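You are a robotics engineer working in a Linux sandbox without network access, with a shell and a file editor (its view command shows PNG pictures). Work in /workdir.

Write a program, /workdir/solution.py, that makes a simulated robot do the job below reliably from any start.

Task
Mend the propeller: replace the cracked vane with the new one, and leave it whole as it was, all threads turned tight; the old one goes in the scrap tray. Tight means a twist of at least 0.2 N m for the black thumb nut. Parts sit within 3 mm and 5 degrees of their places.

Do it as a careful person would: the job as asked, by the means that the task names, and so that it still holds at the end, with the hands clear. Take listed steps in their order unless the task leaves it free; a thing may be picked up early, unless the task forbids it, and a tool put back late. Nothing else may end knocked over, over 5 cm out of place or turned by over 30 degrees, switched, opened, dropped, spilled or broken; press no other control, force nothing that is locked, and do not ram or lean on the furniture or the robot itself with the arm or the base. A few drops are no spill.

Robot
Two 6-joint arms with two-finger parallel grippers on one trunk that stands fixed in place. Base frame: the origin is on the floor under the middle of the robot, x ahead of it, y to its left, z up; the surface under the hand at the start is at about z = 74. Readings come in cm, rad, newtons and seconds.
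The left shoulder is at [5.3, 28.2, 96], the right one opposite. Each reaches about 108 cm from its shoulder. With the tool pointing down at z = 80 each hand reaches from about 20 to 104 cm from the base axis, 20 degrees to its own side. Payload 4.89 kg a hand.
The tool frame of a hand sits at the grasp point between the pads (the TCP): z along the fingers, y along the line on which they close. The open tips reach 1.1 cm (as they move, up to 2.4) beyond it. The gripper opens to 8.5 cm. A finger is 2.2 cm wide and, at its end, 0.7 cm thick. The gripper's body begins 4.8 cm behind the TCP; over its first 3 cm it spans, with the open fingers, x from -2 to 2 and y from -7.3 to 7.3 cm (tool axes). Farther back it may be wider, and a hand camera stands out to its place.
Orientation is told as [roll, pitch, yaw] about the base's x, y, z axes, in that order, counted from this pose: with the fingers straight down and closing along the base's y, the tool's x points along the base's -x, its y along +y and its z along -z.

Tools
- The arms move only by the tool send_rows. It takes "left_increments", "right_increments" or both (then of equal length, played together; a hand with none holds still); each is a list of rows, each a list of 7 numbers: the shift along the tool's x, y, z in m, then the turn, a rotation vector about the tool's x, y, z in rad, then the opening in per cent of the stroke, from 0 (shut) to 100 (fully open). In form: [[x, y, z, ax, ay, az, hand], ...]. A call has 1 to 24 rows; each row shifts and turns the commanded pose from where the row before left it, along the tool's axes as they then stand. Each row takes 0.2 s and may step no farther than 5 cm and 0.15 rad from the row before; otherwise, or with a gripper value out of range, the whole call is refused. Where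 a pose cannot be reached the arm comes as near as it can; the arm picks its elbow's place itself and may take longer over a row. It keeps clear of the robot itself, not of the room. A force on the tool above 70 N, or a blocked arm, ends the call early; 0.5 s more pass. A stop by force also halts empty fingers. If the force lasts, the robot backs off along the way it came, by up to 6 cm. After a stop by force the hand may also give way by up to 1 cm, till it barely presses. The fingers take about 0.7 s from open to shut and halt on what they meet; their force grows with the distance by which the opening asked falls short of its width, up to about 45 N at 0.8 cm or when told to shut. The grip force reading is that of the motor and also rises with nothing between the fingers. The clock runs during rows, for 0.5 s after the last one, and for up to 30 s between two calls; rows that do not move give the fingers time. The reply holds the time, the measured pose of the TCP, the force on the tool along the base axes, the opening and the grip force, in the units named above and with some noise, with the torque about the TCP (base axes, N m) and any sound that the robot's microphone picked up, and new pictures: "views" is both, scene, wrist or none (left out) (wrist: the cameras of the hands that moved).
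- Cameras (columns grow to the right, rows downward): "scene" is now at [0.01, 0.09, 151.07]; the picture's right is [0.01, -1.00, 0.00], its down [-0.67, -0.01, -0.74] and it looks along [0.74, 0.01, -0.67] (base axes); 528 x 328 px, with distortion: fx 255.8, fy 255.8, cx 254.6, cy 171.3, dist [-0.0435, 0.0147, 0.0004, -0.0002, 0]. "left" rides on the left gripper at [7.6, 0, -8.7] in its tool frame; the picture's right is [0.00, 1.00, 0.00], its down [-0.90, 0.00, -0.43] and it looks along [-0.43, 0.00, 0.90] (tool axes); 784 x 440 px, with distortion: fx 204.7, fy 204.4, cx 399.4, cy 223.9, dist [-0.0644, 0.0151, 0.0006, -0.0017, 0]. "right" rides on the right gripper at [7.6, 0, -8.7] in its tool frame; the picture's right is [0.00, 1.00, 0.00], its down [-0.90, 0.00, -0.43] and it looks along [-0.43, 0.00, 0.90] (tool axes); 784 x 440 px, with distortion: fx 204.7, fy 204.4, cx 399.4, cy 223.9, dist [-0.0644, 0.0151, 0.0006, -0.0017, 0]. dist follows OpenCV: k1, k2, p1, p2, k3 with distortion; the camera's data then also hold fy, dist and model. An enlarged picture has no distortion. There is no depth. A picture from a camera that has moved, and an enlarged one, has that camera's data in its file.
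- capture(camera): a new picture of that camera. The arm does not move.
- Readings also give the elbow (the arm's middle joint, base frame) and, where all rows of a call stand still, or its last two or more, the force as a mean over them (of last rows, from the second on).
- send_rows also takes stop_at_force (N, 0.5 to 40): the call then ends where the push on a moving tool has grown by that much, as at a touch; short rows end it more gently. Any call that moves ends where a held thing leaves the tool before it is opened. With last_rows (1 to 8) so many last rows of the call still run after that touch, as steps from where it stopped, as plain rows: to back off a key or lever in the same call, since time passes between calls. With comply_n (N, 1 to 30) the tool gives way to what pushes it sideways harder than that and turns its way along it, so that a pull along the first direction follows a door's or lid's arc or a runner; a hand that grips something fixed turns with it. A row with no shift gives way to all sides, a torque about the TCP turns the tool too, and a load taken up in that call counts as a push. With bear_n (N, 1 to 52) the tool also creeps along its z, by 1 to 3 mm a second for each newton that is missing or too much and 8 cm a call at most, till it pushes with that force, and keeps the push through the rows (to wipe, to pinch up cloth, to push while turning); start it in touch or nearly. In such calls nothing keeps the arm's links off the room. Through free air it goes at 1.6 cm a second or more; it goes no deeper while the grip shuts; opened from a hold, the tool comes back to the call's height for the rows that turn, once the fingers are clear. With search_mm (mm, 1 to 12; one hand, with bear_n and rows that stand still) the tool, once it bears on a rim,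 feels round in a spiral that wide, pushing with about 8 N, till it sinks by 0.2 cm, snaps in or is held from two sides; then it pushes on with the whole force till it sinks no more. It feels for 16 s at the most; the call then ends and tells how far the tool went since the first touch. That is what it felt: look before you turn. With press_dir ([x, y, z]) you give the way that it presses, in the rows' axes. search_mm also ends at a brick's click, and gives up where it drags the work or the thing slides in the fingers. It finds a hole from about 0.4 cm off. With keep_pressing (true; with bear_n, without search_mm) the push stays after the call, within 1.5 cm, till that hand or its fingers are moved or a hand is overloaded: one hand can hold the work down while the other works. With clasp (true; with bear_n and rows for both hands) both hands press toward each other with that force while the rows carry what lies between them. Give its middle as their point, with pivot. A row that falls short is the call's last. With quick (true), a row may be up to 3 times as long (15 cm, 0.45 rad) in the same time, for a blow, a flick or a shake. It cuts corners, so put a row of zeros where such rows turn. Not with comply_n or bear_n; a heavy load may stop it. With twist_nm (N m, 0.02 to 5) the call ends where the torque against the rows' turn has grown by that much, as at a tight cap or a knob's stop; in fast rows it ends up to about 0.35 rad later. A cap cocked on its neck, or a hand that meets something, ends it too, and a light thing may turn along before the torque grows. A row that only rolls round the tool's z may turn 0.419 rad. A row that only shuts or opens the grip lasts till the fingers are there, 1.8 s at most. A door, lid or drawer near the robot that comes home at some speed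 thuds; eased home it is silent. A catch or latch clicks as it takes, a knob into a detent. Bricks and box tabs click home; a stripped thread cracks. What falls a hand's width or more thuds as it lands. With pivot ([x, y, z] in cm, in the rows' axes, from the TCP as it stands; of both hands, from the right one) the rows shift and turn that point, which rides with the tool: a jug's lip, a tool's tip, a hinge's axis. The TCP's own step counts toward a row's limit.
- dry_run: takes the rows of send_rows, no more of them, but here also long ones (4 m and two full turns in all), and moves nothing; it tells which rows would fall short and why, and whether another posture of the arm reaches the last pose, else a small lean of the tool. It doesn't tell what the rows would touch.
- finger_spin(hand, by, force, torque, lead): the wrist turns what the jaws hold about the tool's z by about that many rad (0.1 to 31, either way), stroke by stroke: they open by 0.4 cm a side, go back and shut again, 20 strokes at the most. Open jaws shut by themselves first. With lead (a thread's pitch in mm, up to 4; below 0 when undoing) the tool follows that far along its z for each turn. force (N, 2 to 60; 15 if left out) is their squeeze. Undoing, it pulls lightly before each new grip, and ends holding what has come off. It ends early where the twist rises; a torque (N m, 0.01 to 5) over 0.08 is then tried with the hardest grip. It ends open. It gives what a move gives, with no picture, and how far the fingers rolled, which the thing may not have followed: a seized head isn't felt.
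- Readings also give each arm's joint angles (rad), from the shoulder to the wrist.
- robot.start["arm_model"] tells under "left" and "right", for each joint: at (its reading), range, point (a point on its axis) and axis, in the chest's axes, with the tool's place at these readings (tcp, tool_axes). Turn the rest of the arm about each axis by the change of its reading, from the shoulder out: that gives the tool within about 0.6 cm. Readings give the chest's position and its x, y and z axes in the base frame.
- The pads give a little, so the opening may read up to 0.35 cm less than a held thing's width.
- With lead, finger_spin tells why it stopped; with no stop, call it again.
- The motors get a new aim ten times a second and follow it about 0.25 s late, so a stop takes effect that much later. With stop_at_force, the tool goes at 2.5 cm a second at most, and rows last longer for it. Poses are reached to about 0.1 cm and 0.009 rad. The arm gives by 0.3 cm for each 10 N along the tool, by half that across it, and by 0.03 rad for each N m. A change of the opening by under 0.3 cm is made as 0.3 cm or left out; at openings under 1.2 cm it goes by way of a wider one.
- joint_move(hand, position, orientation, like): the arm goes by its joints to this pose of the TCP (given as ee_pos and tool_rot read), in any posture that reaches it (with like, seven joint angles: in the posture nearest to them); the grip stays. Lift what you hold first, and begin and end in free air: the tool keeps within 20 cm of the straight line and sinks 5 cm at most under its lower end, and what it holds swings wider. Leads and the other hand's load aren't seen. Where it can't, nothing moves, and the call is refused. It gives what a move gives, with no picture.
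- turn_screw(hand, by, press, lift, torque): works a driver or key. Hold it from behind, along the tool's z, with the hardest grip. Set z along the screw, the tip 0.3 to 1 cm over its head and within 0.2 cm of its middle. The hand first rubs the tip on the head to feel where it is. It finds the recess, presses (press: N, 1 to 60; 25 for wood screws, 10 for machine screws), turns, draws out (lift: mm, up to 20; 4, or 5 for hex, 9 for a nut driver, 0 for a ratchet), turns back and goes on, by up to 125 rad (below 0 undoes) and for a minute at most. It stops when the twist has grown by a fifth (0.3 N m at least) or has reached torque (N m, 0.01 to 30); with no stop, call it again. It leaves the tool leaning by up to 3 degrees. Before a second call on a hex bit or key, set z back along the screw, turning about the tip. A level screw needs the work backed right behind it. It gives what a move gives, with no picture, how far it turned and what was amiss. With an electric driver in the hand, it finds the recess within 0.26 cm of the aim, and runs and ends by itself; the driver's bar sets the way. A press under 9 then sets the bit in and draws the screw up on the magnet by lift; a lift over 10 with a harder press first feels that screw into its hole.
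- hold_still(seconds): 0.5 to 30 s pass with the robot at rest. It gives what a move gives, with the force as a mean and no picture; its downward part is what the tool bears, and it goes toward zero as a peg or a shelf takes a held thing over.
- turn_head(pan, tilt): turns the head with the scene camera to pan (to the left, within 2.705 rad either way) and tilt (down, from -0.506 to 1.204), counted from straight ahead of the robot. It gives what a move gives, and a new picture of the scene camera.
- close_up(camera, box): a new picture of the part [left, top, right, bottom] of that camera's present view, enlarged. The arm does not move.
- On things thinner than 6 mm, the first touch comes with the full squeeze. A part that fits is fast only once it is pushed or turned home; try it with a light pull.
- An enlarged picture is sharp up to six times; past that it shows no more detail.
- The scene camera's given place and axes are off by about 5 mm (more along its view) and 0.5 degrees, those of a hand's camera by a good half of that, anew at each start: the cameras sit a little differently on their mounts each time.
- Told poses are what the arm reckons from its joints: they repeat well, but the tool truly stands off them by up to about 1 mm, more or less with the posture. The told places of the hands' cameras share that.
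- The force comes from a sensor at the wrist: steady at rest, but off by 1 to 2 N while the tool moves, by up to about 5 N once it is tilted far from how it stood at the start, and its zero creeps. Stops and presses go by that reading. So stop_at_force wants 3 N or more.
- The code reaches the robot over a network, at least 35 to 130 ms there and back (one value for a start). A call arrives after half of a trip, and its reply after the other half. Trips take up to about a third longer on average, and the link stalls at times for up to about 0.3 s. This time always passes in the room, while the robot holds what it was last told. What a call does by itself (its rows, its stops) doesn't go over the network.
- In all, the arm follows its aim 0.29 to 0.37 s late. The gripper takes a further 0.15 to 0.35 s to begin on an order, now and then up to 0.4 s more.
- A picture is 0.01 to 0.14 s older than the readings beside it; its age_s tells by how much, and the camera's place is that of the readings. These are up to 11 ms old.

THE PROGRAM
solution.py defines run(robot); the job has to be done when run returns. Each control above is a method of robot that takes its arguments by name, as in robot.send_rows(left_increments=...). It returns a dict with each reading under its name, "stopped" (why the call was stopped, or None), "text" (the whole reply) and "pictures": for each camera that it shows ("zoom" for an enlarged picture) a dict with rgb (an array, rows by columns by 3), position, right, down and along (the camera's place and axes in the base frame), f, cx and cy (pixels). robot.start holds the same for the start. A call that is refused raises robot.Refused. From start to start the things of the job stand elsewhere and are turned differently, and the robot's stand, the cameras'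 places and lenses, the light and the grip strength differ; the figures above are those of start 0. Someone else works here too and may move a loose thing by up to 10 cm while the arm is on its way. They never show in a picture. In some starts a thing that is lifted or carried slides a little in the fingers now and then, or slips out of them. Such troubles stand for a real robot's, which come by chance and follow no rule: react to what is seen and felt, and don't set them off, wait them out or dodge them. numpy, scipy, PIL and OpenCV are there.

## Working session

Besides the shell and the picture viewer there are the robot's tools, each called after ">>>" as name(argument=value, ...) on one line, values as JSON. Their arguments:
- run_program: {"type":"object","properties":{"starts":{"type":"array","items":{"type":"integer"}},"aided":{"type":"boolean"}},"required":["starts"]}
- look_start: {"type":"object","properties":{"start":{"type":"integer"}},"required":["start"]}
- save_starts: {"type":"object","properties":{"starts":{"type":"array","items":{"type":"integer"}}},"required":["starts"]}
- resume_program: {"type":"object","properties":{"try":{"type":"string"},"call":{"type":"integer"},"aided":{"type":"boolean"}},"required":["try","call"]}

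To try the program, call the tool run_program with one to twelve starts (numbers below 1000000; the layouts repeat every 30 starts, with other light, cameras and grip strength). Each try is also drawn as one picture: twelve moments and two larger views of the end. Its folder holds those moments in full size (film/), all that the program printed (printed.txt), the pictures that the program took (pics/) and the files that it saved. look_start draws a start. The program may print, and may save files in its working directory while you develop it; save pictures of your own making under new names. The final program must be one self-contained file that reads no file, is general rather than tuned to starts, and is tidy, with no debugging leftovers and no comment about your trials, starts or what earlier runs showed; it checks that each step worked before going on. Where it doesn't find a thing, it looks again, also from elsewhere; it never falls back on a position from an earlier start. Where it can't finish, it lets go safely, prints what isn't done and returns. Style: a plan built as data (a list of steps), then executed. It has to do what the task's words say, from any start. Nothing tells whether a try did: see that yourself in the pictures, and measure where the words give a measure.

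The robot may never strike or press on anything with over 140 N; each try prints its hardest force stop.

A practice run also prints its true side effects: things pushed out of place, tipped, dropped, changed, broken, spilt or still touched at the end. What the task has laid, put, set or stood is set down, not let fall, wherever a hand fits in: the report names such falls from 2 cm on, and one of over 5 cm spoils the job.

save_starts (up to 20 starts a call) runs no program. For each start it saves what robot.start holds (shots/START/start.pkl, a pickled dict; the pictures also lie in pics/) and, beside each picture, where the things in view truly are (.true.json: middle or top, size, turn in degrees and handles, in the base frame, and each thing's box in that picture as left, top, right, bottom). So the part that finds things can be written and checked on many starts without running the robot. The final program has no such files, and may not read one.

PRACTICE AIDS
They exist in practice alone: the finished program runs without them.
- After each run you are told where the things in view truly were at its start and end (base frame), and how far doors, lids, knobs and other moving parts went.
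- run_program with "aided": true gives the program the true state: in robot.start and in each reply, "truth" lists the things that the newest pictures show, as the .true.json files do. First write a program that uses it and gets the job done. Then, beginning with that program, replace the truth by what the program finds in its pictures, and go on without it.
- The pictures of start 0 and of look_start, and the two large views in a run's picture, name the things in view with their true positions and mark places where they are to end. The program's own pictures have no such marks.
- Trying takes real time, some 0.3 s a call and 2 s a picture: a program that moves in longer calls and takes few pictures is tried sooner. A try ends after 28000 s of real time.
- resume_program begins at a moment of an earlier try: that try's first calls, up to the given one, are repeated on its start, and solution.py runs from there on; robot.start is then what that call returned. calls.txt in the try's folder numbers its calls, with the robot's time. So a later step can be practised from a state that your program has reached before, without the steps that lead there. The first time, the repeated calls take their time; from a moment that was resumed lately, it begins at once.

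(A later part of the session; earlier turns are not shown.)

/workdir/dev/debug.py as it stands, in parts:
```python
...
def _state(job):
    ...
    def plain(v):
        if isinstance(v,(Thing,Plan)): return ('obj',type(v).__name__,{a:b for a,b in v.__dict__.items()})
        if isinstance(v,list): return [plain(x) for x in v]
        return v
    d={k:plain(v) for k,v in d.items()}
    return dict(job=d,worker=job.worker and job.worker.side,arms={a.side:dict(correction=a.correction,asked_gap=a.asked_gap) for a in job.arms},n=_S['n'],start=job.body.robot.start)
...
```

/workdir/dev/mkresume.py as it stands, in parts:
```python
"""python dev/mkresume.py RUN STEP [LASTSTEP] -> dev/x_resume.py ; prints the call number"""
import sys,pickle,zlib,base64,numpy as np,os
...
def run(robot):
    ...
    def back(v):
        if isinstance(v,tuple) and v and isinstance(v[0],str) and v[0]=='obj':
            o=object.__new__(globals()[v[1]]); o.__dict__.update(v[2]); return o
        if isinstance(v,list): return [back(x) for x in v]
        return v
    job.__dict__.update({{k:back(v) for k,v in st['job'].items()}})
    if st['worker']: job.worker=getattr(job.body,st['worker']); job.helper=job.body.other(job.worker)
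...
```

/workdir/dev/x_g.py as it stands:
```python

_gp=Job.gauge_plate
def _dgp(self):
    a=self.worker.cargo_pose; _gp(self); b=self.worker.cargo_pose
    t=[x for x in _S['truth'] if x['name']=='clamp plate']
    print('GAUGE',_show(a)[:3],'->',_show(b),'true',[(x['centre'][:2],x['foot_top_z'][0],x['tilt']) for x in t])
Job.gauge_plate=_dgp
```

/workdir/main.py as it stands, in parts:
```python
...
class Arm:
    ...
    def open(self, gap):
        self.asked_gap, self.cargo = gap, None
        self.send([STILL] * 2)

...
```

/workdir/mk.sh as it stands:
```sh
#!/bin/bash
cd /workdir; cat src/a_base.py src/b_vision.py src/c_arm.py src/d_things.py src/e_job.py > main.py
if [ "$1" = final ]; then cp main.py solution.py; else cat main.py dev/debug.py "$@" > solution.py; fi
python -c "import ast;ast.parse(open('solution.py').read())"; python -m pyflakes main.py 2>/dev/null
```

>>> run_program(starts=[269,253,259,21], aided=true)

```text
start 269: the program crashed; ended at 151 s after 69 calls; force stops 0; side effects: none; picture: runs/045_start269/film.png
truly, at the start (base frame, cm): propeller hub middle [83.8, -23.2, 76.3], turned -87.0 degrees; vane middle [84.3, -32.0, 75.5], turned -87.0 degrees; vane middle [91.6, -27.2, 75.5], turned -27.0 degrees; vane middle [91.2, -18.4, 75.5], turned 33.0 degrees; vane middle [83.4, -14.4, 75.5], turned 93.0 degrees; vane middle [76.0, -19.2, 75.5], turned 153.0 degrees; vane middle [81.3, -45.5, 75.4], turned 0.0 degrees; clamp plate middle [83.8, -23.2, 77.2], turned -87.0 degrees; black thumb nut middle [85.9, -26.4, 78.0], turned -87.0 degrees; black thumb nut middle [85.5, -19.8, 78.0], turned -87.0 degrees; black thumb nut middle [80.0, -23.4, 78.0], turned -87.0 degrees; cracked vane middle [76.4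, -28.0, 75.5], turned -147.0 degrees; scrap tray top [76.4, 9.1, 74.4], turned -65.0 degrees; scrap tray middle [76.4, 9.1, 75.7], turned -65.0 degrees
truly, at the end (base frame, cm): propeller hub middle [83.8, -23.2, 76.3], turned -86.0 degrees; vane middle [84.4, -32.0, 75.5], turned -86.0 degrees; vane middle [91.7, -27.1, 75.5], turned -26.0 degrees; vane middle [91.1, -18.3, 75.5], turned 34.0 degrees; vane middle [83.2, -14.4, 75.5], turned 94.0 degrees; vane middle [75.9, -19.3, 75.5], turned 154.0 degrees; vane middle [81.3, -45.5, 75.4], turned 0.0 degrees; clamp plate middle [83.7, -23.2, 77.2], turned -86.0 degrees; black thumb nut middle [85.9, -26.3, 78.0], turned -86.0 degrees; black thumb nut middle [94.5, -43.0, 75.1], turned 66.0 degrees; black thumb nut middle [80.0, -23.4, 78.0], turned -86.0 degrees; cracked vane middle [76.5, -28.1, 75.5], turned -146.0 degrees; scrap tray top [76.4, 9.1, 74.4], turned -65.0 degrees; scrap tray middle [76.4, 9.1, 75.7], turned -65.0 degrees; propeller leaflet middle [117.4, -19.6, 87.3], turned -108.0 degrees; blue rework bench bin middle [124.0, -51.5, 79.0], turned -88.0 degrees
Traceback (most recent call last):
  File "solution.py", line 2298, in run
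    if not carry_out(job, step):
           ~~~~~~~~~^^^^^^^^^^^
  File "solution.py", line 2380, in carry_out
    _pk.dump(st,open('state%02d.pkl'%i,'wb'))
    ~~~~~~~~^^^^^^^^^^^^^^^^^^^^^^^^^^^^^^^^^
_pickle.PicklingError: Can't pickle <class '<run_path>.Nut'>: import of module '<run_path>' failed

start 253: the program crashed; ended at 165 s after 77 calls; force stops 0; side effects: none; picture: runs/045_start253/film.png
truly, at the start (base frame, cm): propeller hub middle [91.0, -17.1, 76.3], turned -88.0 degrees; vane middle [91.3, -25.8, 75.5], turned -88.0 degrees; vane middle [98.8, -21.2, 75.5], turned -28.0 degrees; vane middle [98.5, -12.4, 75.5], turned 32.0 degrees; vane middle [90.7, -8.3, 75.5], turned 92.0 degrees; vane middle [83.3, -12.9, 75.5], turned 152.0 degrees; vane middle [86.3, -50.5, 75.4], turned 0.0 degrees; clamp plate middle [91.0, -17.1, 77.2], turned -88.0 degrees; black thumb nut middle [93.0, -20.3, 78.0], turned -88.0 degrees; black thumb nut middle [92.8, -13.7, 78.0], turned -88.0 degrees; black thumb nut middle [87.2, -17.2, 78.0], turned -88.0 degrees; cracked vane middle [83.5, -21.7, 75.5], turned -148.0 degrees; scrap tray top [85.3, 18.5, 74.4], turned -58.0 degrees; scrap tray middle [85.3, 18.5, 75.7], turned -58.0 degrees
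truly, at the end (base frame, cm): propeller hub middle [89.6, -17.5, 76.3], turned -88.0 degrees; vane middle [89.8, -26.3, 75.5], turned -88.0 degrees; vane middle [97.3, -21.6, 75.5], turned -28.0 degrees; vane middle [97.1, -12.8, 75.5], turned 32.0 degrees; vane middle [89.3, -8.7, 75.5], turned 92.0 degrees; vane middle [81.8, -13.3, 75.5], turned 152.0 degrees; vane middle [86.3, -50.5, 75.4], turned 0.0 degrees; clamp plate middle [89.6, -17.5, 77.2], turned -88.0 degrees; black thumb nut middle [91.6, -20.7, 78.0], turned -88.0 degrees; black thumb nut middle [84.5, -39.5, 75.1], turned 63.0 degrees; black thumb nut middle [85.8, -17.6, 78.0], turned -88.0 degrees; cracked vane middle [82.1, -22.1, 75.5], turned -148.0 degrees; scrap tray top [85.3, 18.5, 74.4], turned -58.0 degrees; scrap tray middle [85.3, 18.5, 75.7], turned -58.0 degrees; propeller leaflet middle [122.5, -11.0, 87.3], turned -94.0 degrees
Traceback (most recent call last):
  File "solution.py", line 2298, in run
    if not carry_out(job, step):
           ~~~~~~~~~^^^^^^^^^^^
  File "solution.py", line 2380, in carry_out
    _pk.dump(st,open('state%02d.pkl'%i,'wb'))
    ~~~~~~~~^^^^^^^^^^^^^^^^^^^^^^^^^^^^^^^^^
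_pickle.PicklingError: Can't pickle <class '<run_path>.Nut'>: import of module '<run_path>' failed

start 259: the program crashed; ended at 155 s after 68 calls; force stops 0; side effects: none; picture: runs/045_start259/film.png
truly, at the start (base frame, cm): propeller hub middle [77.3, 7.1, 76.3], turned -148.0 degrees; vane middle [69.8, 2.4, 75.5], turned -148.0 degrees; vane middle [77.6, -1.7, 75.5], turned -88.0 degrees; vane middle [85.1, 3.0, 75.5], turned -28.0 degrees; vane middle [84.7, 11.8, 75.5], turned 32.0 degrees; vane middle [76.9, 15.9, 75.5], turned 92.0 degrees; vane middle [81.3, -40.5, 75.4], turned 0.0 degrees; clamp plate middle [77.3, 7.1, 77.2], turned -148.0 degrees; black thumb nut middle [75.5, 3.7, 78.0], turned -148.0 degrees; black thumb nut middle [81.1, 7.2, 78.0], turned -148.0 degrees; black thumb nut middle [75.3, 10.3, 78.0], turned -148.0 degrees; cracked vane middle [69.5, 11.2, 75.5], turned 152.0 degrees; scrap tray top [75.3, 34.9, 74.4], turned -63.0 degrees; scrap tray middle [75.3, 34.9, 75.7], turned -63.0 degrees
truly, at the end (base frame, cm): propeller hub middle [77.3, 7.1, 76.3], turned -147.0 degrees; vane middle [69.9, 2.3, 75.5], turned -147.0 degrees; vane middle [77.7, -1.7, 75.5], turned -87.0 degrees; vane middle [85.1, 3.1, 75.5], turned -27.0 degrees; vane middle [84.7, 11.8, 75.5], turned 33.0 degrees; vane middle [76.9, 15.9, 75.5], turned 93.0 degrees; clamp plate middle [77.3, 7.1, 77.2], turned -147.0 degrees; black thumb nut middle [75.6, 3.7, 78.0], turned -147.0 degrees; black thumb nut middle [88.5, 26.6, 75.1], turned 34.0 degrees; black thumb nut middle [75.2, 10.3, 78.0], turned -147.0 degrees; cracked vane middle [69.5, 11.1, 75.5], turned 153.0 degrees; scrap tray top [75.3, 34.9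, 74.4], turned -63.0 degrees; scrap tray middle [75.3, 34.9, 75.7], turned -63.0 degrees; propeller leaflet middle [113.3, -10.6, 87.3], turned -80.0 degrees
Traceback (most recent call last):
  File "solution.py", line 2298, in run
    if not carry_out(job, step):
           ~~~~~~~~~^^^^^^^^^^^
  File "solution.py", line 2380, in carry_out
    _pk.dump(st,open('state%02d.pkl'%i,'wb'))
    ~~~~~~~~^^^^^^^^^^^^^^^^^^^^^^^^^^^^^^^^^
_pickle.PicklingError: Can't pickle <class '<run_path>.Nut'>: import of module '<run_path>' failed

start 21: the program crashed; ended at 156 s after 69 calls; force stops 0; side effects: none; picture: runs/045_start21/film.png
truly, at the start (base frame, cm): propeller hub middle [90.5, -19.1, 76.3], turned -104.0 degrees; vane middle [88.4, -27.6, 75.5], turned -104.0 degrees; vane middle [96.9, -25.2, 75.5], turned -44.0 degrees; vane middle [99.0, -16.7, 75.5], turned 16.0 degrees; vane middle [92.7, -10.6, 75.5], turned 76.0 degrees; vane middle [84.2, -13.0, 75.5], turned 136.0 degrees; vane middle [86.3, -40.5, 75.4], turned 0.0 degrees; clamp plate middle [90.5, -19.1, 77.2], turned -104.0 degrees; black thumb nut middle [91.6, -22.7, 78.0], turned -104.0 degrees; black thumb nut middle [86.8, -18.2, 78.0], turned -104.0 degrees; cracked vane middle [82.1, -21.5, 75.5], turned -164.0 degrees; scrap tray top [92.7, 14.0, 74.4], turned 169.0 degrees; scrap tray middle [92.7, 14.0, 75.7], turned 169.0 degrees
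truly, at the end (base frame, cm): propeller hub middle [90.6, -19.1, 76.3], turned -104.0 degrees; vane middle [88.5, -27.7, 75.5], turned -104.0 degrees; vane middle [97.0, -25.2, 75.5], turned -44.0 degrees; vane middle [99.0, -16.6, 75.5], turned 16.0 degrees; vane middle [92.7, -10.6, 75.5], turned 76.0 degrees; vane middle [84.2, -13.1, 75.5], turned 136.0 degrees; vane middle [86.3, -40.5, 75.4], turned 0.0 degrees; clamp plate middle [90.6, -19.1, 77.2], turned -104.0 degrees; black thumb nut middle [91.7, -22.8, 78.0], turned -104.0 degrees; black thumb nut middle [91.0, -50.1, 75.1], turned 41.0 degrees; black thumb nut middle [86.9, -18.2, 78.0], turned -104.0 degrees; cracked vane middle [82.2, -21.6, 75.5], turned -164.0 degrees; scrap tray top [92.7, 14.0, 74.4], turned 169.0 degrees; scrap tray middle [92.7, 14.0, 75.7], turned 169.0 degrees; blue rework bench bin middle [129.0, -46.5, 79.0], turned -88.0 degrees; yellow rework bench bin middle [129.0, -63.0, 79.0], turned -93.0 degrees
Traceback (most recent call last):
  File "solution.py", line 2298, in run
    if not carry_out(job, step):
           ~~~~~~~~~^^^^^^^^^^^
  File "solution.py", line 2380, in carry_out
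    _pk.dump(st,open('state%02d.pkl'%i,'wb'))
    ~~~~~~~~^^^^^^^^^^^^^^^^^^^^^^^^^^^^^^^^^
_pickle.PicklingError: Can't pickle <class '<run_path>.Nut'>: import of module '<run_path>' failed
```

```bash
cd /workdir && python3 - <<'E'
s=open('dev/debug.py').read()
s=s.replace("        if isinstance(v,list): return [plain(x) for x in v]\n","        if isinstance(v,list): return [plain(x) for x in v]\n        if isinstance(v,dict): return {a:plain(x) for a,x in v.items()}\n")
open('dev/debug.py','w').write(s)
s=open('dev/mkresume.py').read()
s=s.replace("        if isinstance(v,list): return [back(x) for x in v]\n","        if isinstance(v,list): return [back(x) for x in v]\n        if isinstance(v,dict): return {{a:back(x) for a,x in v.items()}}\n")
open('dev/mkresume.py','w').write(s)
E
./mk.sh dev/x_g.py; echo ok
```

```text
ok
```

>>> run_program(starts=[269,253,259], aided=true)

```text
start 269: the program ran to its end; ended at 987 s after 512 calls; force stops 0; side effects: none; picture: runs/046_start269/film.png
truly, at the start (base frame, cm): propeller hub middle [83.8, -23.2, 76.3], turned -87.0 degrees; vane middle [84.3, -32.0, 75.5], turned -87.0 degrees; vane middle [91.6, -27.2, 75.5], turned -27.0 degrees; vane middle [91.2, -18.4, 75.5], turned 33.0 degrees; vane middle [83.4, -14.4, 75.5], turned 93.0 degrees; vane middle [76.0, -19.2, 75.5], turned 153.0 degrees; vane middle [81.3, -45.5, 75.4], turned 0.0 degrees; clamp plate middle [83.8, -23.2, 77.2], turned -87.0 degrees; black thumb nut middle [85.9, -26.4, 78.0], turned -87.0 degrees; black thumb nut middle [85.5, -19.8, 78.0], turned -87.0 degrees; black thumb nut middle [80.0, -23.4, 78.0], turned -87.0 degrees; cracked vane middle [76.4, -28.0, 75.5], turned -147.0 degrees; scrap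 tray top [76.4, 9.1, 74.4], turned -65.0 degrees; scrap tray middle [76.4, 9.1, 75.7], turned -65.0 degrees
truly, at the end (base frame, cm): propeller hub middle [82.4, -23.3, 76.3], turned -96.0 degrees; vane middle [81.5, -32.1, 75.5], turned -96.0 degrees; vane middle [89.5, -28.5, 75.5], turned -36.0 degrees; vane middle [90.5, -19.8, 75.5], turned 23.0 degrees; vane middle [83.4, -14.5, 75.5], turned 84.0 degrees; vane middle [75.2, -18.3, 75.5], turned 146.0 degrees; vane middle [74.4, -26.9, 75.5], turned -156.0 degrees; clamp plate middle [82.4, -23.3, 77.2], turned -96.0 degrees; black thumb nut middle [84.0, -26.8, 78.0], turned 7.0 degrees; black thumb nut middle [84.7, -20.2, 78.0], turned 6.0 degrees; black thumb nut middle [78.7, -22.9, 78.0], turned 21.0 degrees; cracked vane middle [76.4, 9.1, 75.1], turned -130.0 degrees; scrap tray top [76.4, 9.1, 74.4], turned -65.0 degrees
GAUGE [83.79, -23.21, 78.85] -> [83.82, -23.2, 78.9, 62.8, -0.0, 0.1] true [([83.8, -23.2], 78.9, 0)]
put the clamp plate back: the clamp plate slipped out of the fingers
GAUGE [83.84, -23.2, 79.44] -> [83.79, -23.21, 79.44, 63.6, -0.3, -0.2] true [([83.8, -23.2], 79.4, 0)]

start 253: the program ran to its end; ended at 1025 s after 518 calls; force stops 0; side effects: none; picture: runs/046_start253/film.png
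truly, at the start (base frame, cm): propeller hub middle [91.0, -17.1, 76.3], turned -88.0 degrees; vane middle [91.3, -25.8, 75.5], turned -88.0 degrees; vane middle [98.8, -21.2, 75.5], turned -28.0 degrees; vane middle [98.5, -12.4, 75.5], turned 32.0 degrees; vane middle [90.7, -8.3, 75.5], turned 92.0 degrees; vane middle [83.3, -12.9, 75.5], turned 152.0 degrees; vane middle [86.3, -50.5, 75.4], turned 0.0 degrees; clamp plate middle [91.0, -17.1, 77.2], turned -88.0 degrees; black thumb nut middle [93.0, -20.3, 78.0], turned -88.0 degrees; black thumb nut middle [92.8, -13.7, 78.0], turned -88.0 degrees; black thumb nut middle [87.2, -17.2, 78.0], turned -88.0 degrees; cracked vane middle [83.5, -21.7, 75.5], turned -148.0 degrees; scrap tray top [85.3, 18.5, 74.4], turned -58.0 degrees; scrap tray middle [85.3, 18.5, 75.7], turned -58.0 degrees
truly, at the end (base frame, cm): propeller hub middle [88.6, -17.3, 76.3], turned -98.0 degrees; vane middle [87.3, -26.0, 75.5], turned -99.0 degrees; vane middle [95.5, -22.8, 75.5], turned -39.0 degrees; vane middle [96.9, -14.1, 75.5], turned 20.0 degrees; vane middle [90.0, -8.6, 75.5], turned 80.0 degrees; vane middle [81.6, -12.1, 75.5], turned 144.0 degrees; vane middle [80.4, -20.5, 75.5], turned -159.0 degrees; clamp plate middle [88.6, -17.3, 77.2], turned -97.0 degrees; black thumb nut middle [90.1, -20.8, 78.0], turned 6.0 degrees; black thumb nut middle [91.0, -14.3, 78.0], turned 7.0 degrees; black thumb nut middle [84.9, -16.8, 78.0], turned -11.0 degrees; cracked vane middle [85.5, 18.5, 75.1], turned -145.0 degrees; scrap tray top [85.3, 18.5, 74.4], turned -58.0 degrees
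GAUGE [89.42, -17.41, 78.96] -> [89.43, -17.43, 78.96, 26.2, -0.3, -0.1] true [([89.4, -17.4], 79.0, 0)]
GAUGE [89.52, -17.41, 79.41] -> [89.49, -17.49, 79.4, 27.6, -0.5, -0.2] true [([89.5, -17.5], 79.4, 0)]
put nut 1 on its stud: the thumb nut slipped out of the fingers

start 259: the program ran to its end; ended at 957 s after 469 calls; force stops 0; side effects: none; picture: runs/046_start259/film.png
truly, at the start (base frame, cm): propeller hub middle [77.3, 7.1, 76.3], turned -148.0 degrees; vane middle [69.8, 2.4, 75.5], turned -148.0 degrees; vane middle [77.6, -1.7, 75.5], turned -88.0 degrees; vane middle [85.1, 3.0, 75.5], turned -28.0 degrees; vane middle [84.7, 11.8, 75.5], turned 32.0 degrees; vane middle [76.9, 15.9, 75.5], turned 92.0 degrees; vane middle [81.3, -40.5, 75.4], turned 0.0 degrees; clamp plate middle [77.3, 7.1, 77.2], turned -148.0 degrees; black thumb nut middle [75.5, 3.7, 78.0], turned -148.0 degrees; black thumb nut middle [81.1, 7.2, 78.0], turned -148.0 degrees; black thumb nut middle [75.3, 10.3, 78.0], turned -148.0 degrees; cracked vane middle [69.5, 11.2, 75.5], turned 152.0 degrees; scrap tray top [75.3, 34.9, 74.4], turned -63.0 degrees; scrap tray middle [75.3, 34.9, 75.7], turned -63.0 degrees
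truly, at the end (base frame, cm): propeller hub middle [77.8, 6.9, 76.3], turned -154.0 degrees; vane middle [70.0, 2.9, 75.5], turned -152.0 degrees; vane middle [77.1, -1.8, 75.5], turned -94.0 degrees; vane middle [85.0, 1.9, 75.5], turned -34.0 degrees; vane middle [85.8, 10.7, 75.5], turned 26.0 degrees; vane middle [78.4, 15.7, 75.5], turned 86.0 degrees; vane middle [70.5, 11.9, 75.5], turned 146.0 degrees; clamp plate middle [77.8, 7.0, 77.2], turned -154.0 degrees; black thumb nut middle [75.7, 3.8, 78.0], turned -46.0 degrees; black thumb nut middle [81.6, 6.6, 78.0], turned -49.0 degrees; black thumb nut middle [76.1, 10.3, 78.0], turned -43.0 degrees; cracked vane middle [75.4, 35.0, 75.1], turned 27.0 degrees; scrap tray top [75.3, 34.9, 74.4], turned -63.0 degrees; scrap tray middle [75.3, 34.9, 75.7], turned -63.0 degrees
GAUGE [77.3, 7.06, 78.92] -> [77.32, 7.08, 78.9, 2.1, -0.2, -0.2] true [([77.3, 7.1], 78.9, 0)]
GAUGE [77.38, 7.05, 79.42] -> [77.4, 7.06, 79.39, 3.0, -0.3, -0.3] true [([77.4, 7.1], 79.4, 0)]
```

```bash
cd /workdir && cat dev/x_par.py; sed -i 's/^SEED,CHANCE\([^=]*\)=[0-9]*,/SEED,CHANCE\1=23,/' dev/x_par.py; cat dev/x_par.py; ./mk.sh dev/inject.py dev/x_par.py; echo ok
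```

```text
SEED,CHANCE,LAST,LIMIT=11,0.7,"tighten nut 1",2900
SEED,CHANCE,LAST,LIMIT=23,0.7,"tighten nut 1",2900
ok
```

>>> run_program(starts=[14,29,7,13], aided=true)

```text
start 14: the program ran to its end; ended at 2320 s after 1054 calls; force stops 0; side effects: none; picture: runs/047_start14/film.png
truly, at the start (base frame, cm): propeller hub middle [80.1, 12.6, 76.3], turned -48.0 degrees; vane middle [86.0, 6.1, 75.5], turned -48.0 degrees; vane middle [88.7, 14.5, 75.5], turned 12.0 degrees; vane middle [82.8, 21.0, 75.5], turned 72.0 degrees; vane middle [74.2, 19.1, 75.5], turned 132.0 degrees; vane middle [71.5, 10.7, 75.5], turned -168.0 degrees; vane middle [81.3, -35.5, 75.4], turned 0.0 degrees; clamp plate middle [80.1, 12.6, 77.2], turned -48.0 degrees; black thumb nut middle [83.7, 11.4, 78.0], turned -48.0 degrees; black thumb nut middle [79.3, 16.3, 78.0], turned -48.0 degrees; black thumb nut middle [77.3, 10.0, 78.0], turned -48.0 degrees; cracked vane middle [77.4, 4.2, 75.5], turned -108.0 degrees; scrap tray top [75.9, 39.0, 74.4], turned -106.0 degrees; scrap tray middle [75.9, 39.0, 75.7], turned -106.0 degrees
truly, at the end (base frame, cm): propeller hub middle [80.1, 12.6, 76.3], turned -49.0 degrees; vane middle [85.9, 5.9, 75.5], turned -49.0 degrees; vane middle [88.8, 14.0, 75.5], turned 9.0 degrees; vane middle [83.0, 20.9, 75.5], turned 72.0 degrees; vane middle [74.3, 19.2, 75.5], turned 132.0 degrees; vane middle [71.5, 10.8, 75.5], turned -168.0 degrees; vane middle [77.2, 4.2, 75.5], turned -109.0 degrees; clamp plate middle [80.1, 12.6, 77.2], turned -50.0 degrees; black thumb nut middle [83.7, 11.3, 78.0], turned 6.0 degrees; black thumb nut middle [79.4, 16.3, 78.0], turned 7.0 degrees; black thumb nut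 middle [77.3, 10.1, 78.0], turned -31.0 degrees; cracked vane middle [76.1, 38.7, 75.1], turned 167.0 degrees; scrap tray top [75.9, 39.1, 74.4], turned -106.0 degrees; scrap tray middle [75.9, 39.1, 75.7], turned -106.0 degrees
INJECT thumb nut r=9.8
take off nut 1: the thumb nut slipped out of the fingers
INJECT thumb nut r=15.7
take off nut 2: the thumb nut slipped out of the fingers
INJECT thumb nut r=6.3
take off nut 3: the thumb nut slipped out of the fingers
INJECT cracked vane r=4.4
put the cracked vane in the scrap tray: the cracked vane slipped out of the fingers
put the cracked vane in the scrap tray: the fingers met something on their way to the cracked vane
put the cracked vane in the scrap tray: the fingers met something on their way to the cracked vane
put the cracked vane in the scrap tray: the fingers met something on their way to the cracked vane
put the cracked vane in the scrap tray: the fingers shut to 2.1 cm instead of 1.6
INJECT clamp plate r=3.0
put the clamp plate back: the clamp plate slipped out of the fingers
INJECT thumb nut r=6.1
put nut 1 on its stud: the thumb nut slipped out of the fingers
INJECT thumb nut r=3.8
put nut 3 on its stud: the thumb nut slipped out of the fingers
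Not done: tighten nut 1; tighten nut 2; tighten nut 3; check that nut 1 is still tight; check that nut 2 is still tight; check that nut 3 is still tight; releas

start 29: the program ran to its end; ended at 1804 s after 844 calls; force stops 0; side effects: none; picture: runs/047_start29/film.png
truly, at the start (base frame, cm): propeller hub middle [83.8, -23.2, 76.3], turned -87.0 degrees; vane middle [84.3, -32.0, 75.5], turned -87.0 degrees; vane middle [91.6, -27.2, 75.5], turned -27.0 degrees; vane middle [91.2, -18.4, 75.5], turned 33.0 degrees; vane middle [83.4, -14.4, 75.5], turned 93.0 degrees; vane middle [76.0, -19.2, 75.5], turned 153.0 degrees; vane middle [81.3, -45.5, 75.4], turned 0.0 degrees; clamp plate middle [83.8, -23.2, 77.2], turned -87.0 degrees; black thumb nut middle [85.9, -26.4, 78.0], turned -87.0 degrees; black thumb nut middle [85.5, -19.8, 78.0], turned -87.0 degrees; black thumb nut middle [80.0, -23.4, 78.0], turned -87.0 degrees; cracked vane middle [76.4, -28.0, 75.5], turned -147.0 degrees; scrap tray top [76.4, 9.1, 74.4], turned -65.0 degrees; scrap tray middle [76.4, 9.1, 75.7], turned -65.0 degrees
truly, at the end (base frame, cm): propeller hub middle [83.4, -23.0, 76.3], turned -93.0 degrees; vane middle [82.8, -31.8, 75.5], turned -95.0 degrees; vane middle [90.8, -27.9, 75.5], turned -33.0 degrees; vane middle [91.4, -19.1, 75.5], turned 25.0 degrees; vane middle [83.9, -14.2, 75.5], turned 87.0 degrees; vane middle [75.9, -18.3, 75.5], turned 149.0 degrees; vane middle [75.5, -26.8, 75.5], turned -155.0 degrees; clamp plate middle [83.3, -23.0, 77.3], turned -93.0 degrees; black thumb nut middle [85.1, -26.4, 78.0], turned 40.0 degrees; black thumb nut middle [85.5, -19.8, 78.0], turned -18.0 degrees; black thumb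 nut middle [79.6, -22.8, 78.0], turned 82.0 degrees; cracked vane middle [76.7, 9.0, 75.1], turned -152.0 degrees; scrap tray top [76.4, 9.1, 74.4], turned -65.0 degrees
INJECT thumb nut r=2.8
take off nut 1: the thumb nut slipped out of the fingers
INJECT thumb nut r=3.7
take off nut 3: the thumb nut slipped out of the fingers
INJECT clamp plate r=8.6
take off the clamp plate: the clamp plate slipped out of the fingers
INJECT cracked vane r=6.5
put the cracked vane in the scrap tray: the cracked vane slipped out of the fingers
INJECT thumb nut r=4.3
put nut 1 on its stud: the thumb nut slipped out of the fingers
INJECT thumb nut r=3.8
put nut 2 on its stud: the thumb nut slipped out of the fingers
INJECT thumb nut r=4.3
put nut 3 on its stud: the thumb nut slipped out of the fingers
Not done: tighten nut 1; tighten nut 2; tighten nut 3; check that nut 1 is still tight; check that nut 2 is still tight; check that nut 3 is still tight; releas

start 7: the program ran to its end; ended at 1751 s after 836 calls; force stops 0; side effects: none; picture: runs/047_start7/film.png
truly, at the start (base frame, cm): propeller hub middle [83.3, -5.4, 76.3], turned -115.0 degrees; vane middle [79.6, -13.4, 75.5], turned -115.0 degrees; vane middle [88.3, -12.6, 75.5], turned -55.0 degrees; vane middle [92.1, -4.7, 75.5], turned 5.0 degrees; vane middle [87.1, 2.6, 75.5], turned 65.0 degrees; vane middle [78.3, 1.8, 75.5], turned 125.0 degrees; vane middle [81.3, -40.5, 75.4], turned 0.0 degrees; clamp plate middle [83.3, -5.4, 77.2], turned -115.0 degrees; black thumb nut middle [83.6, -9.2, 78.0], turned -115.0 degrees; black thumb nut middle [86.5, -3.2, 78.0], turned -115.0 degrees; black thumb nut middle [79.9, -3.8, 78.0], turned -115.0 degrees; cracked vane middle [74.6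, -6.1, 75.5], turned -175.0 degrees; scrap tray top [84.3, 34.1, 74.4], turned -56.0 degrees; scrap tray middle [84.3, 34.1, 75.7], turned -56.0 degrees
truly, at the end (base frame, cm): propeller hub middle [83.6, -5.6, 76.3], turned -120.0 degrees; vane middle [79.2, -13.2, 75.5], turned -120.0 degrees; vane middle [88.0, -13.2, 75.5], turned -60.0 degrees; vane middle [92.4, -5.6, 75.5], turned 0.0 degrees; vane middle [88.0, 2.0, 75.5], turned 60.0 degrees; vane middle [79.2, 2.0, 75.5], turned 120.0 degrees; vane middle [74.8, -5.6, 75.5], turned -180.0 degrees; clamp plate middle [83.6, -5.6, 77.2], turned -120.0 degrees; black thumb nut middle [83.6, -9.4, 78.0], turned 69.0 degrees; black thumb nut middle [86.9, -3.7, 78.0], turned 46.0 degrees; black thumb nut middle [80.3, -3.7, 78.0], turned -27.0 degrees; cracked vane middle [84.7, 34.1, 75.1], turned -143.0 degrees; scrap tray top [84.3, 34.1, 74.4], turned -56.0 degrees; scrap tray middle [84.3, 34.1, 75.7], turned -56.0 degrees
INJECT thumb nut r=3.3
take off nut 1: the thumb nut slipped out of the fingers
INJECT thumb nut r=3.8
take off nut 3: the thumb nut slipped out of the fingers
INJECT clamp plate r=13.2
take off the clamp plate: the clamp plate slipped out of the fingers
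INJECT new vane r=8.0
fit the new vane: the new vane slipped out of the fingers
put the clamp plate back: the fingers shut to 0.0 cm instead of 3.0
INJECT thumb nut r=11.3
put nut 1 on its stud: the thumb nut slipped out of the fingers
INJECT thumb nut r=12.8
put nut 2 on its stud: the thumb nut slipped out of the fingers
INJECT thumb nut r=13.7
put nut 3 on its stud: the thumb nut slipped out of the fingers
Not done: tighten nut 1; tighten nut 2; tighten nut 3; check that nut 1 is still tight; check that nut 2 is still tight; check that nut 3 is still tight; releas

start 13: the program ran to its end; ended at 1801 s after 832 calls; force stops 0; side effects: none; picture: runs/047_start13/film.png
truly, at the start (base frame, cm): propeller hub middle [91.0, -17.1, 76.3], turned -88.0 degrees; vane middle [91.3, -25.8, 75.5], turned -88.0 degrees; vane middle [98.8, -21.2, 75.5], turned -28.0 degrees; vane middle [98.5, -12.4, 75.5], turned 32.0 degrees; vane middle [90.7, -8.3, 75.5], turned 92.0 degrees; vane middle [83.3, -12.9, 75.5], turned 152.0 degrees; vane middle [86.3, -50.5, 75.4], turned 0.0 degrees; clamp plate middle [91.0, -17.1, 77.2], turned -88.0 degrees; black thumb nut middle [93.0, -20.3, 78.0], turned -88.0 degrees; black thumb nut middle [92.8, -13.7, 78.0], turned -88.0 degrees; black thumb nut middle [87.2, -17.2, 78.0], turned -88.0 degrees; cracked vane middle [83.5, -21.7, 75.5], turned -148.0 degrees; scrap tray top [85.3, 18.5, 74.4], turned -58.0 degrees; scrap tray middle [85.3, 18.5, 75.7], turned -58.0 degrees
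truly, at the end (base frame, cm): propeller hub middle [88.8, -17.8, 76.3], turned -83.0 degrees; vane middle [89.7, -26.6, 75.5], turned -85.0 degrees; vane middle [96.9, -21.4, 75.5], turned -25.0 degrees; vane middle [96.0, -12.7, 75.5], turned 35.0 degrees; vane middle [88.0, -9.0, 75.5], turned 95.0 degrees; vane middle [80.8, -14.2, 75.5], turned 155.0 degrees; vane middle [81.7, -22.9, 75.5], turned -145.0 degrees; clamp plate middle [88.8, -17.8, 77.3], turned -82.0 degrees; black thumb nut middle [91.1, -20.8, 78.0], turned 0.0 degrees; black thumb nut middle [90.4, -14.3, 78.1], turned -99.0 degrees; black thumb nut middle [85.1, -18.2, 78.0], turned 113.0 degrees; cracked vane middle [83.9, 15.9, 75.1], turned -143.0 degrees; scrap tray top [85.3, 18.5, 74.4], turned -58.0 degrees
INJECT thumb nut r=9.4
take off nut 1: the thumb nut slipped out of the fingers
INJECT thumb nut r=7.9
take off nut 2: the thumb nut slipped out of the fingers
INJECT clamp plate r=19.5
take off the clamp plate: the clamp plate slipped out of the fingers
INJECT cracked vane r=34.7
put the cracked vane in the scrap tray: the cracked vane slipped out of the fingers
INJECT new vane r=8.3
fit the new vane: the new vane slipped out of the fingers
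INJECT clamp plate r=5.8
put the clamp plate back: the clamp plate slipped out of the fingers
INJECT thumb nut r=14.0
put nut 1 on its stud: the thumb nut slipped out of the fingers
INJECT thumb nut r=9.6
put nut 3 on its stud: the thumb nut slipped out of the fingers
Not done: tighten nut 1; tighten nut 2; tighten nut 3; check that nut 1 is still tight; check that nut 2 is still tight; check that nut 3 is still tight; releas
```

```bash
cd /workdir && ./mk.sh final; rm -rf src_v7; cp -r src src_v7; cp solution.py solution_v7.py; md5sum solution.py; wc -l solution.py; awk 'length>120' solution.py | wc -l; grep -n -E "open\(['\"]|pickle|truth|debug|_INJ" solution.py | head
```

```text
45cbd4fae269b8c64c7031d340e435c1  solution.py
2303 solution.py
0
```

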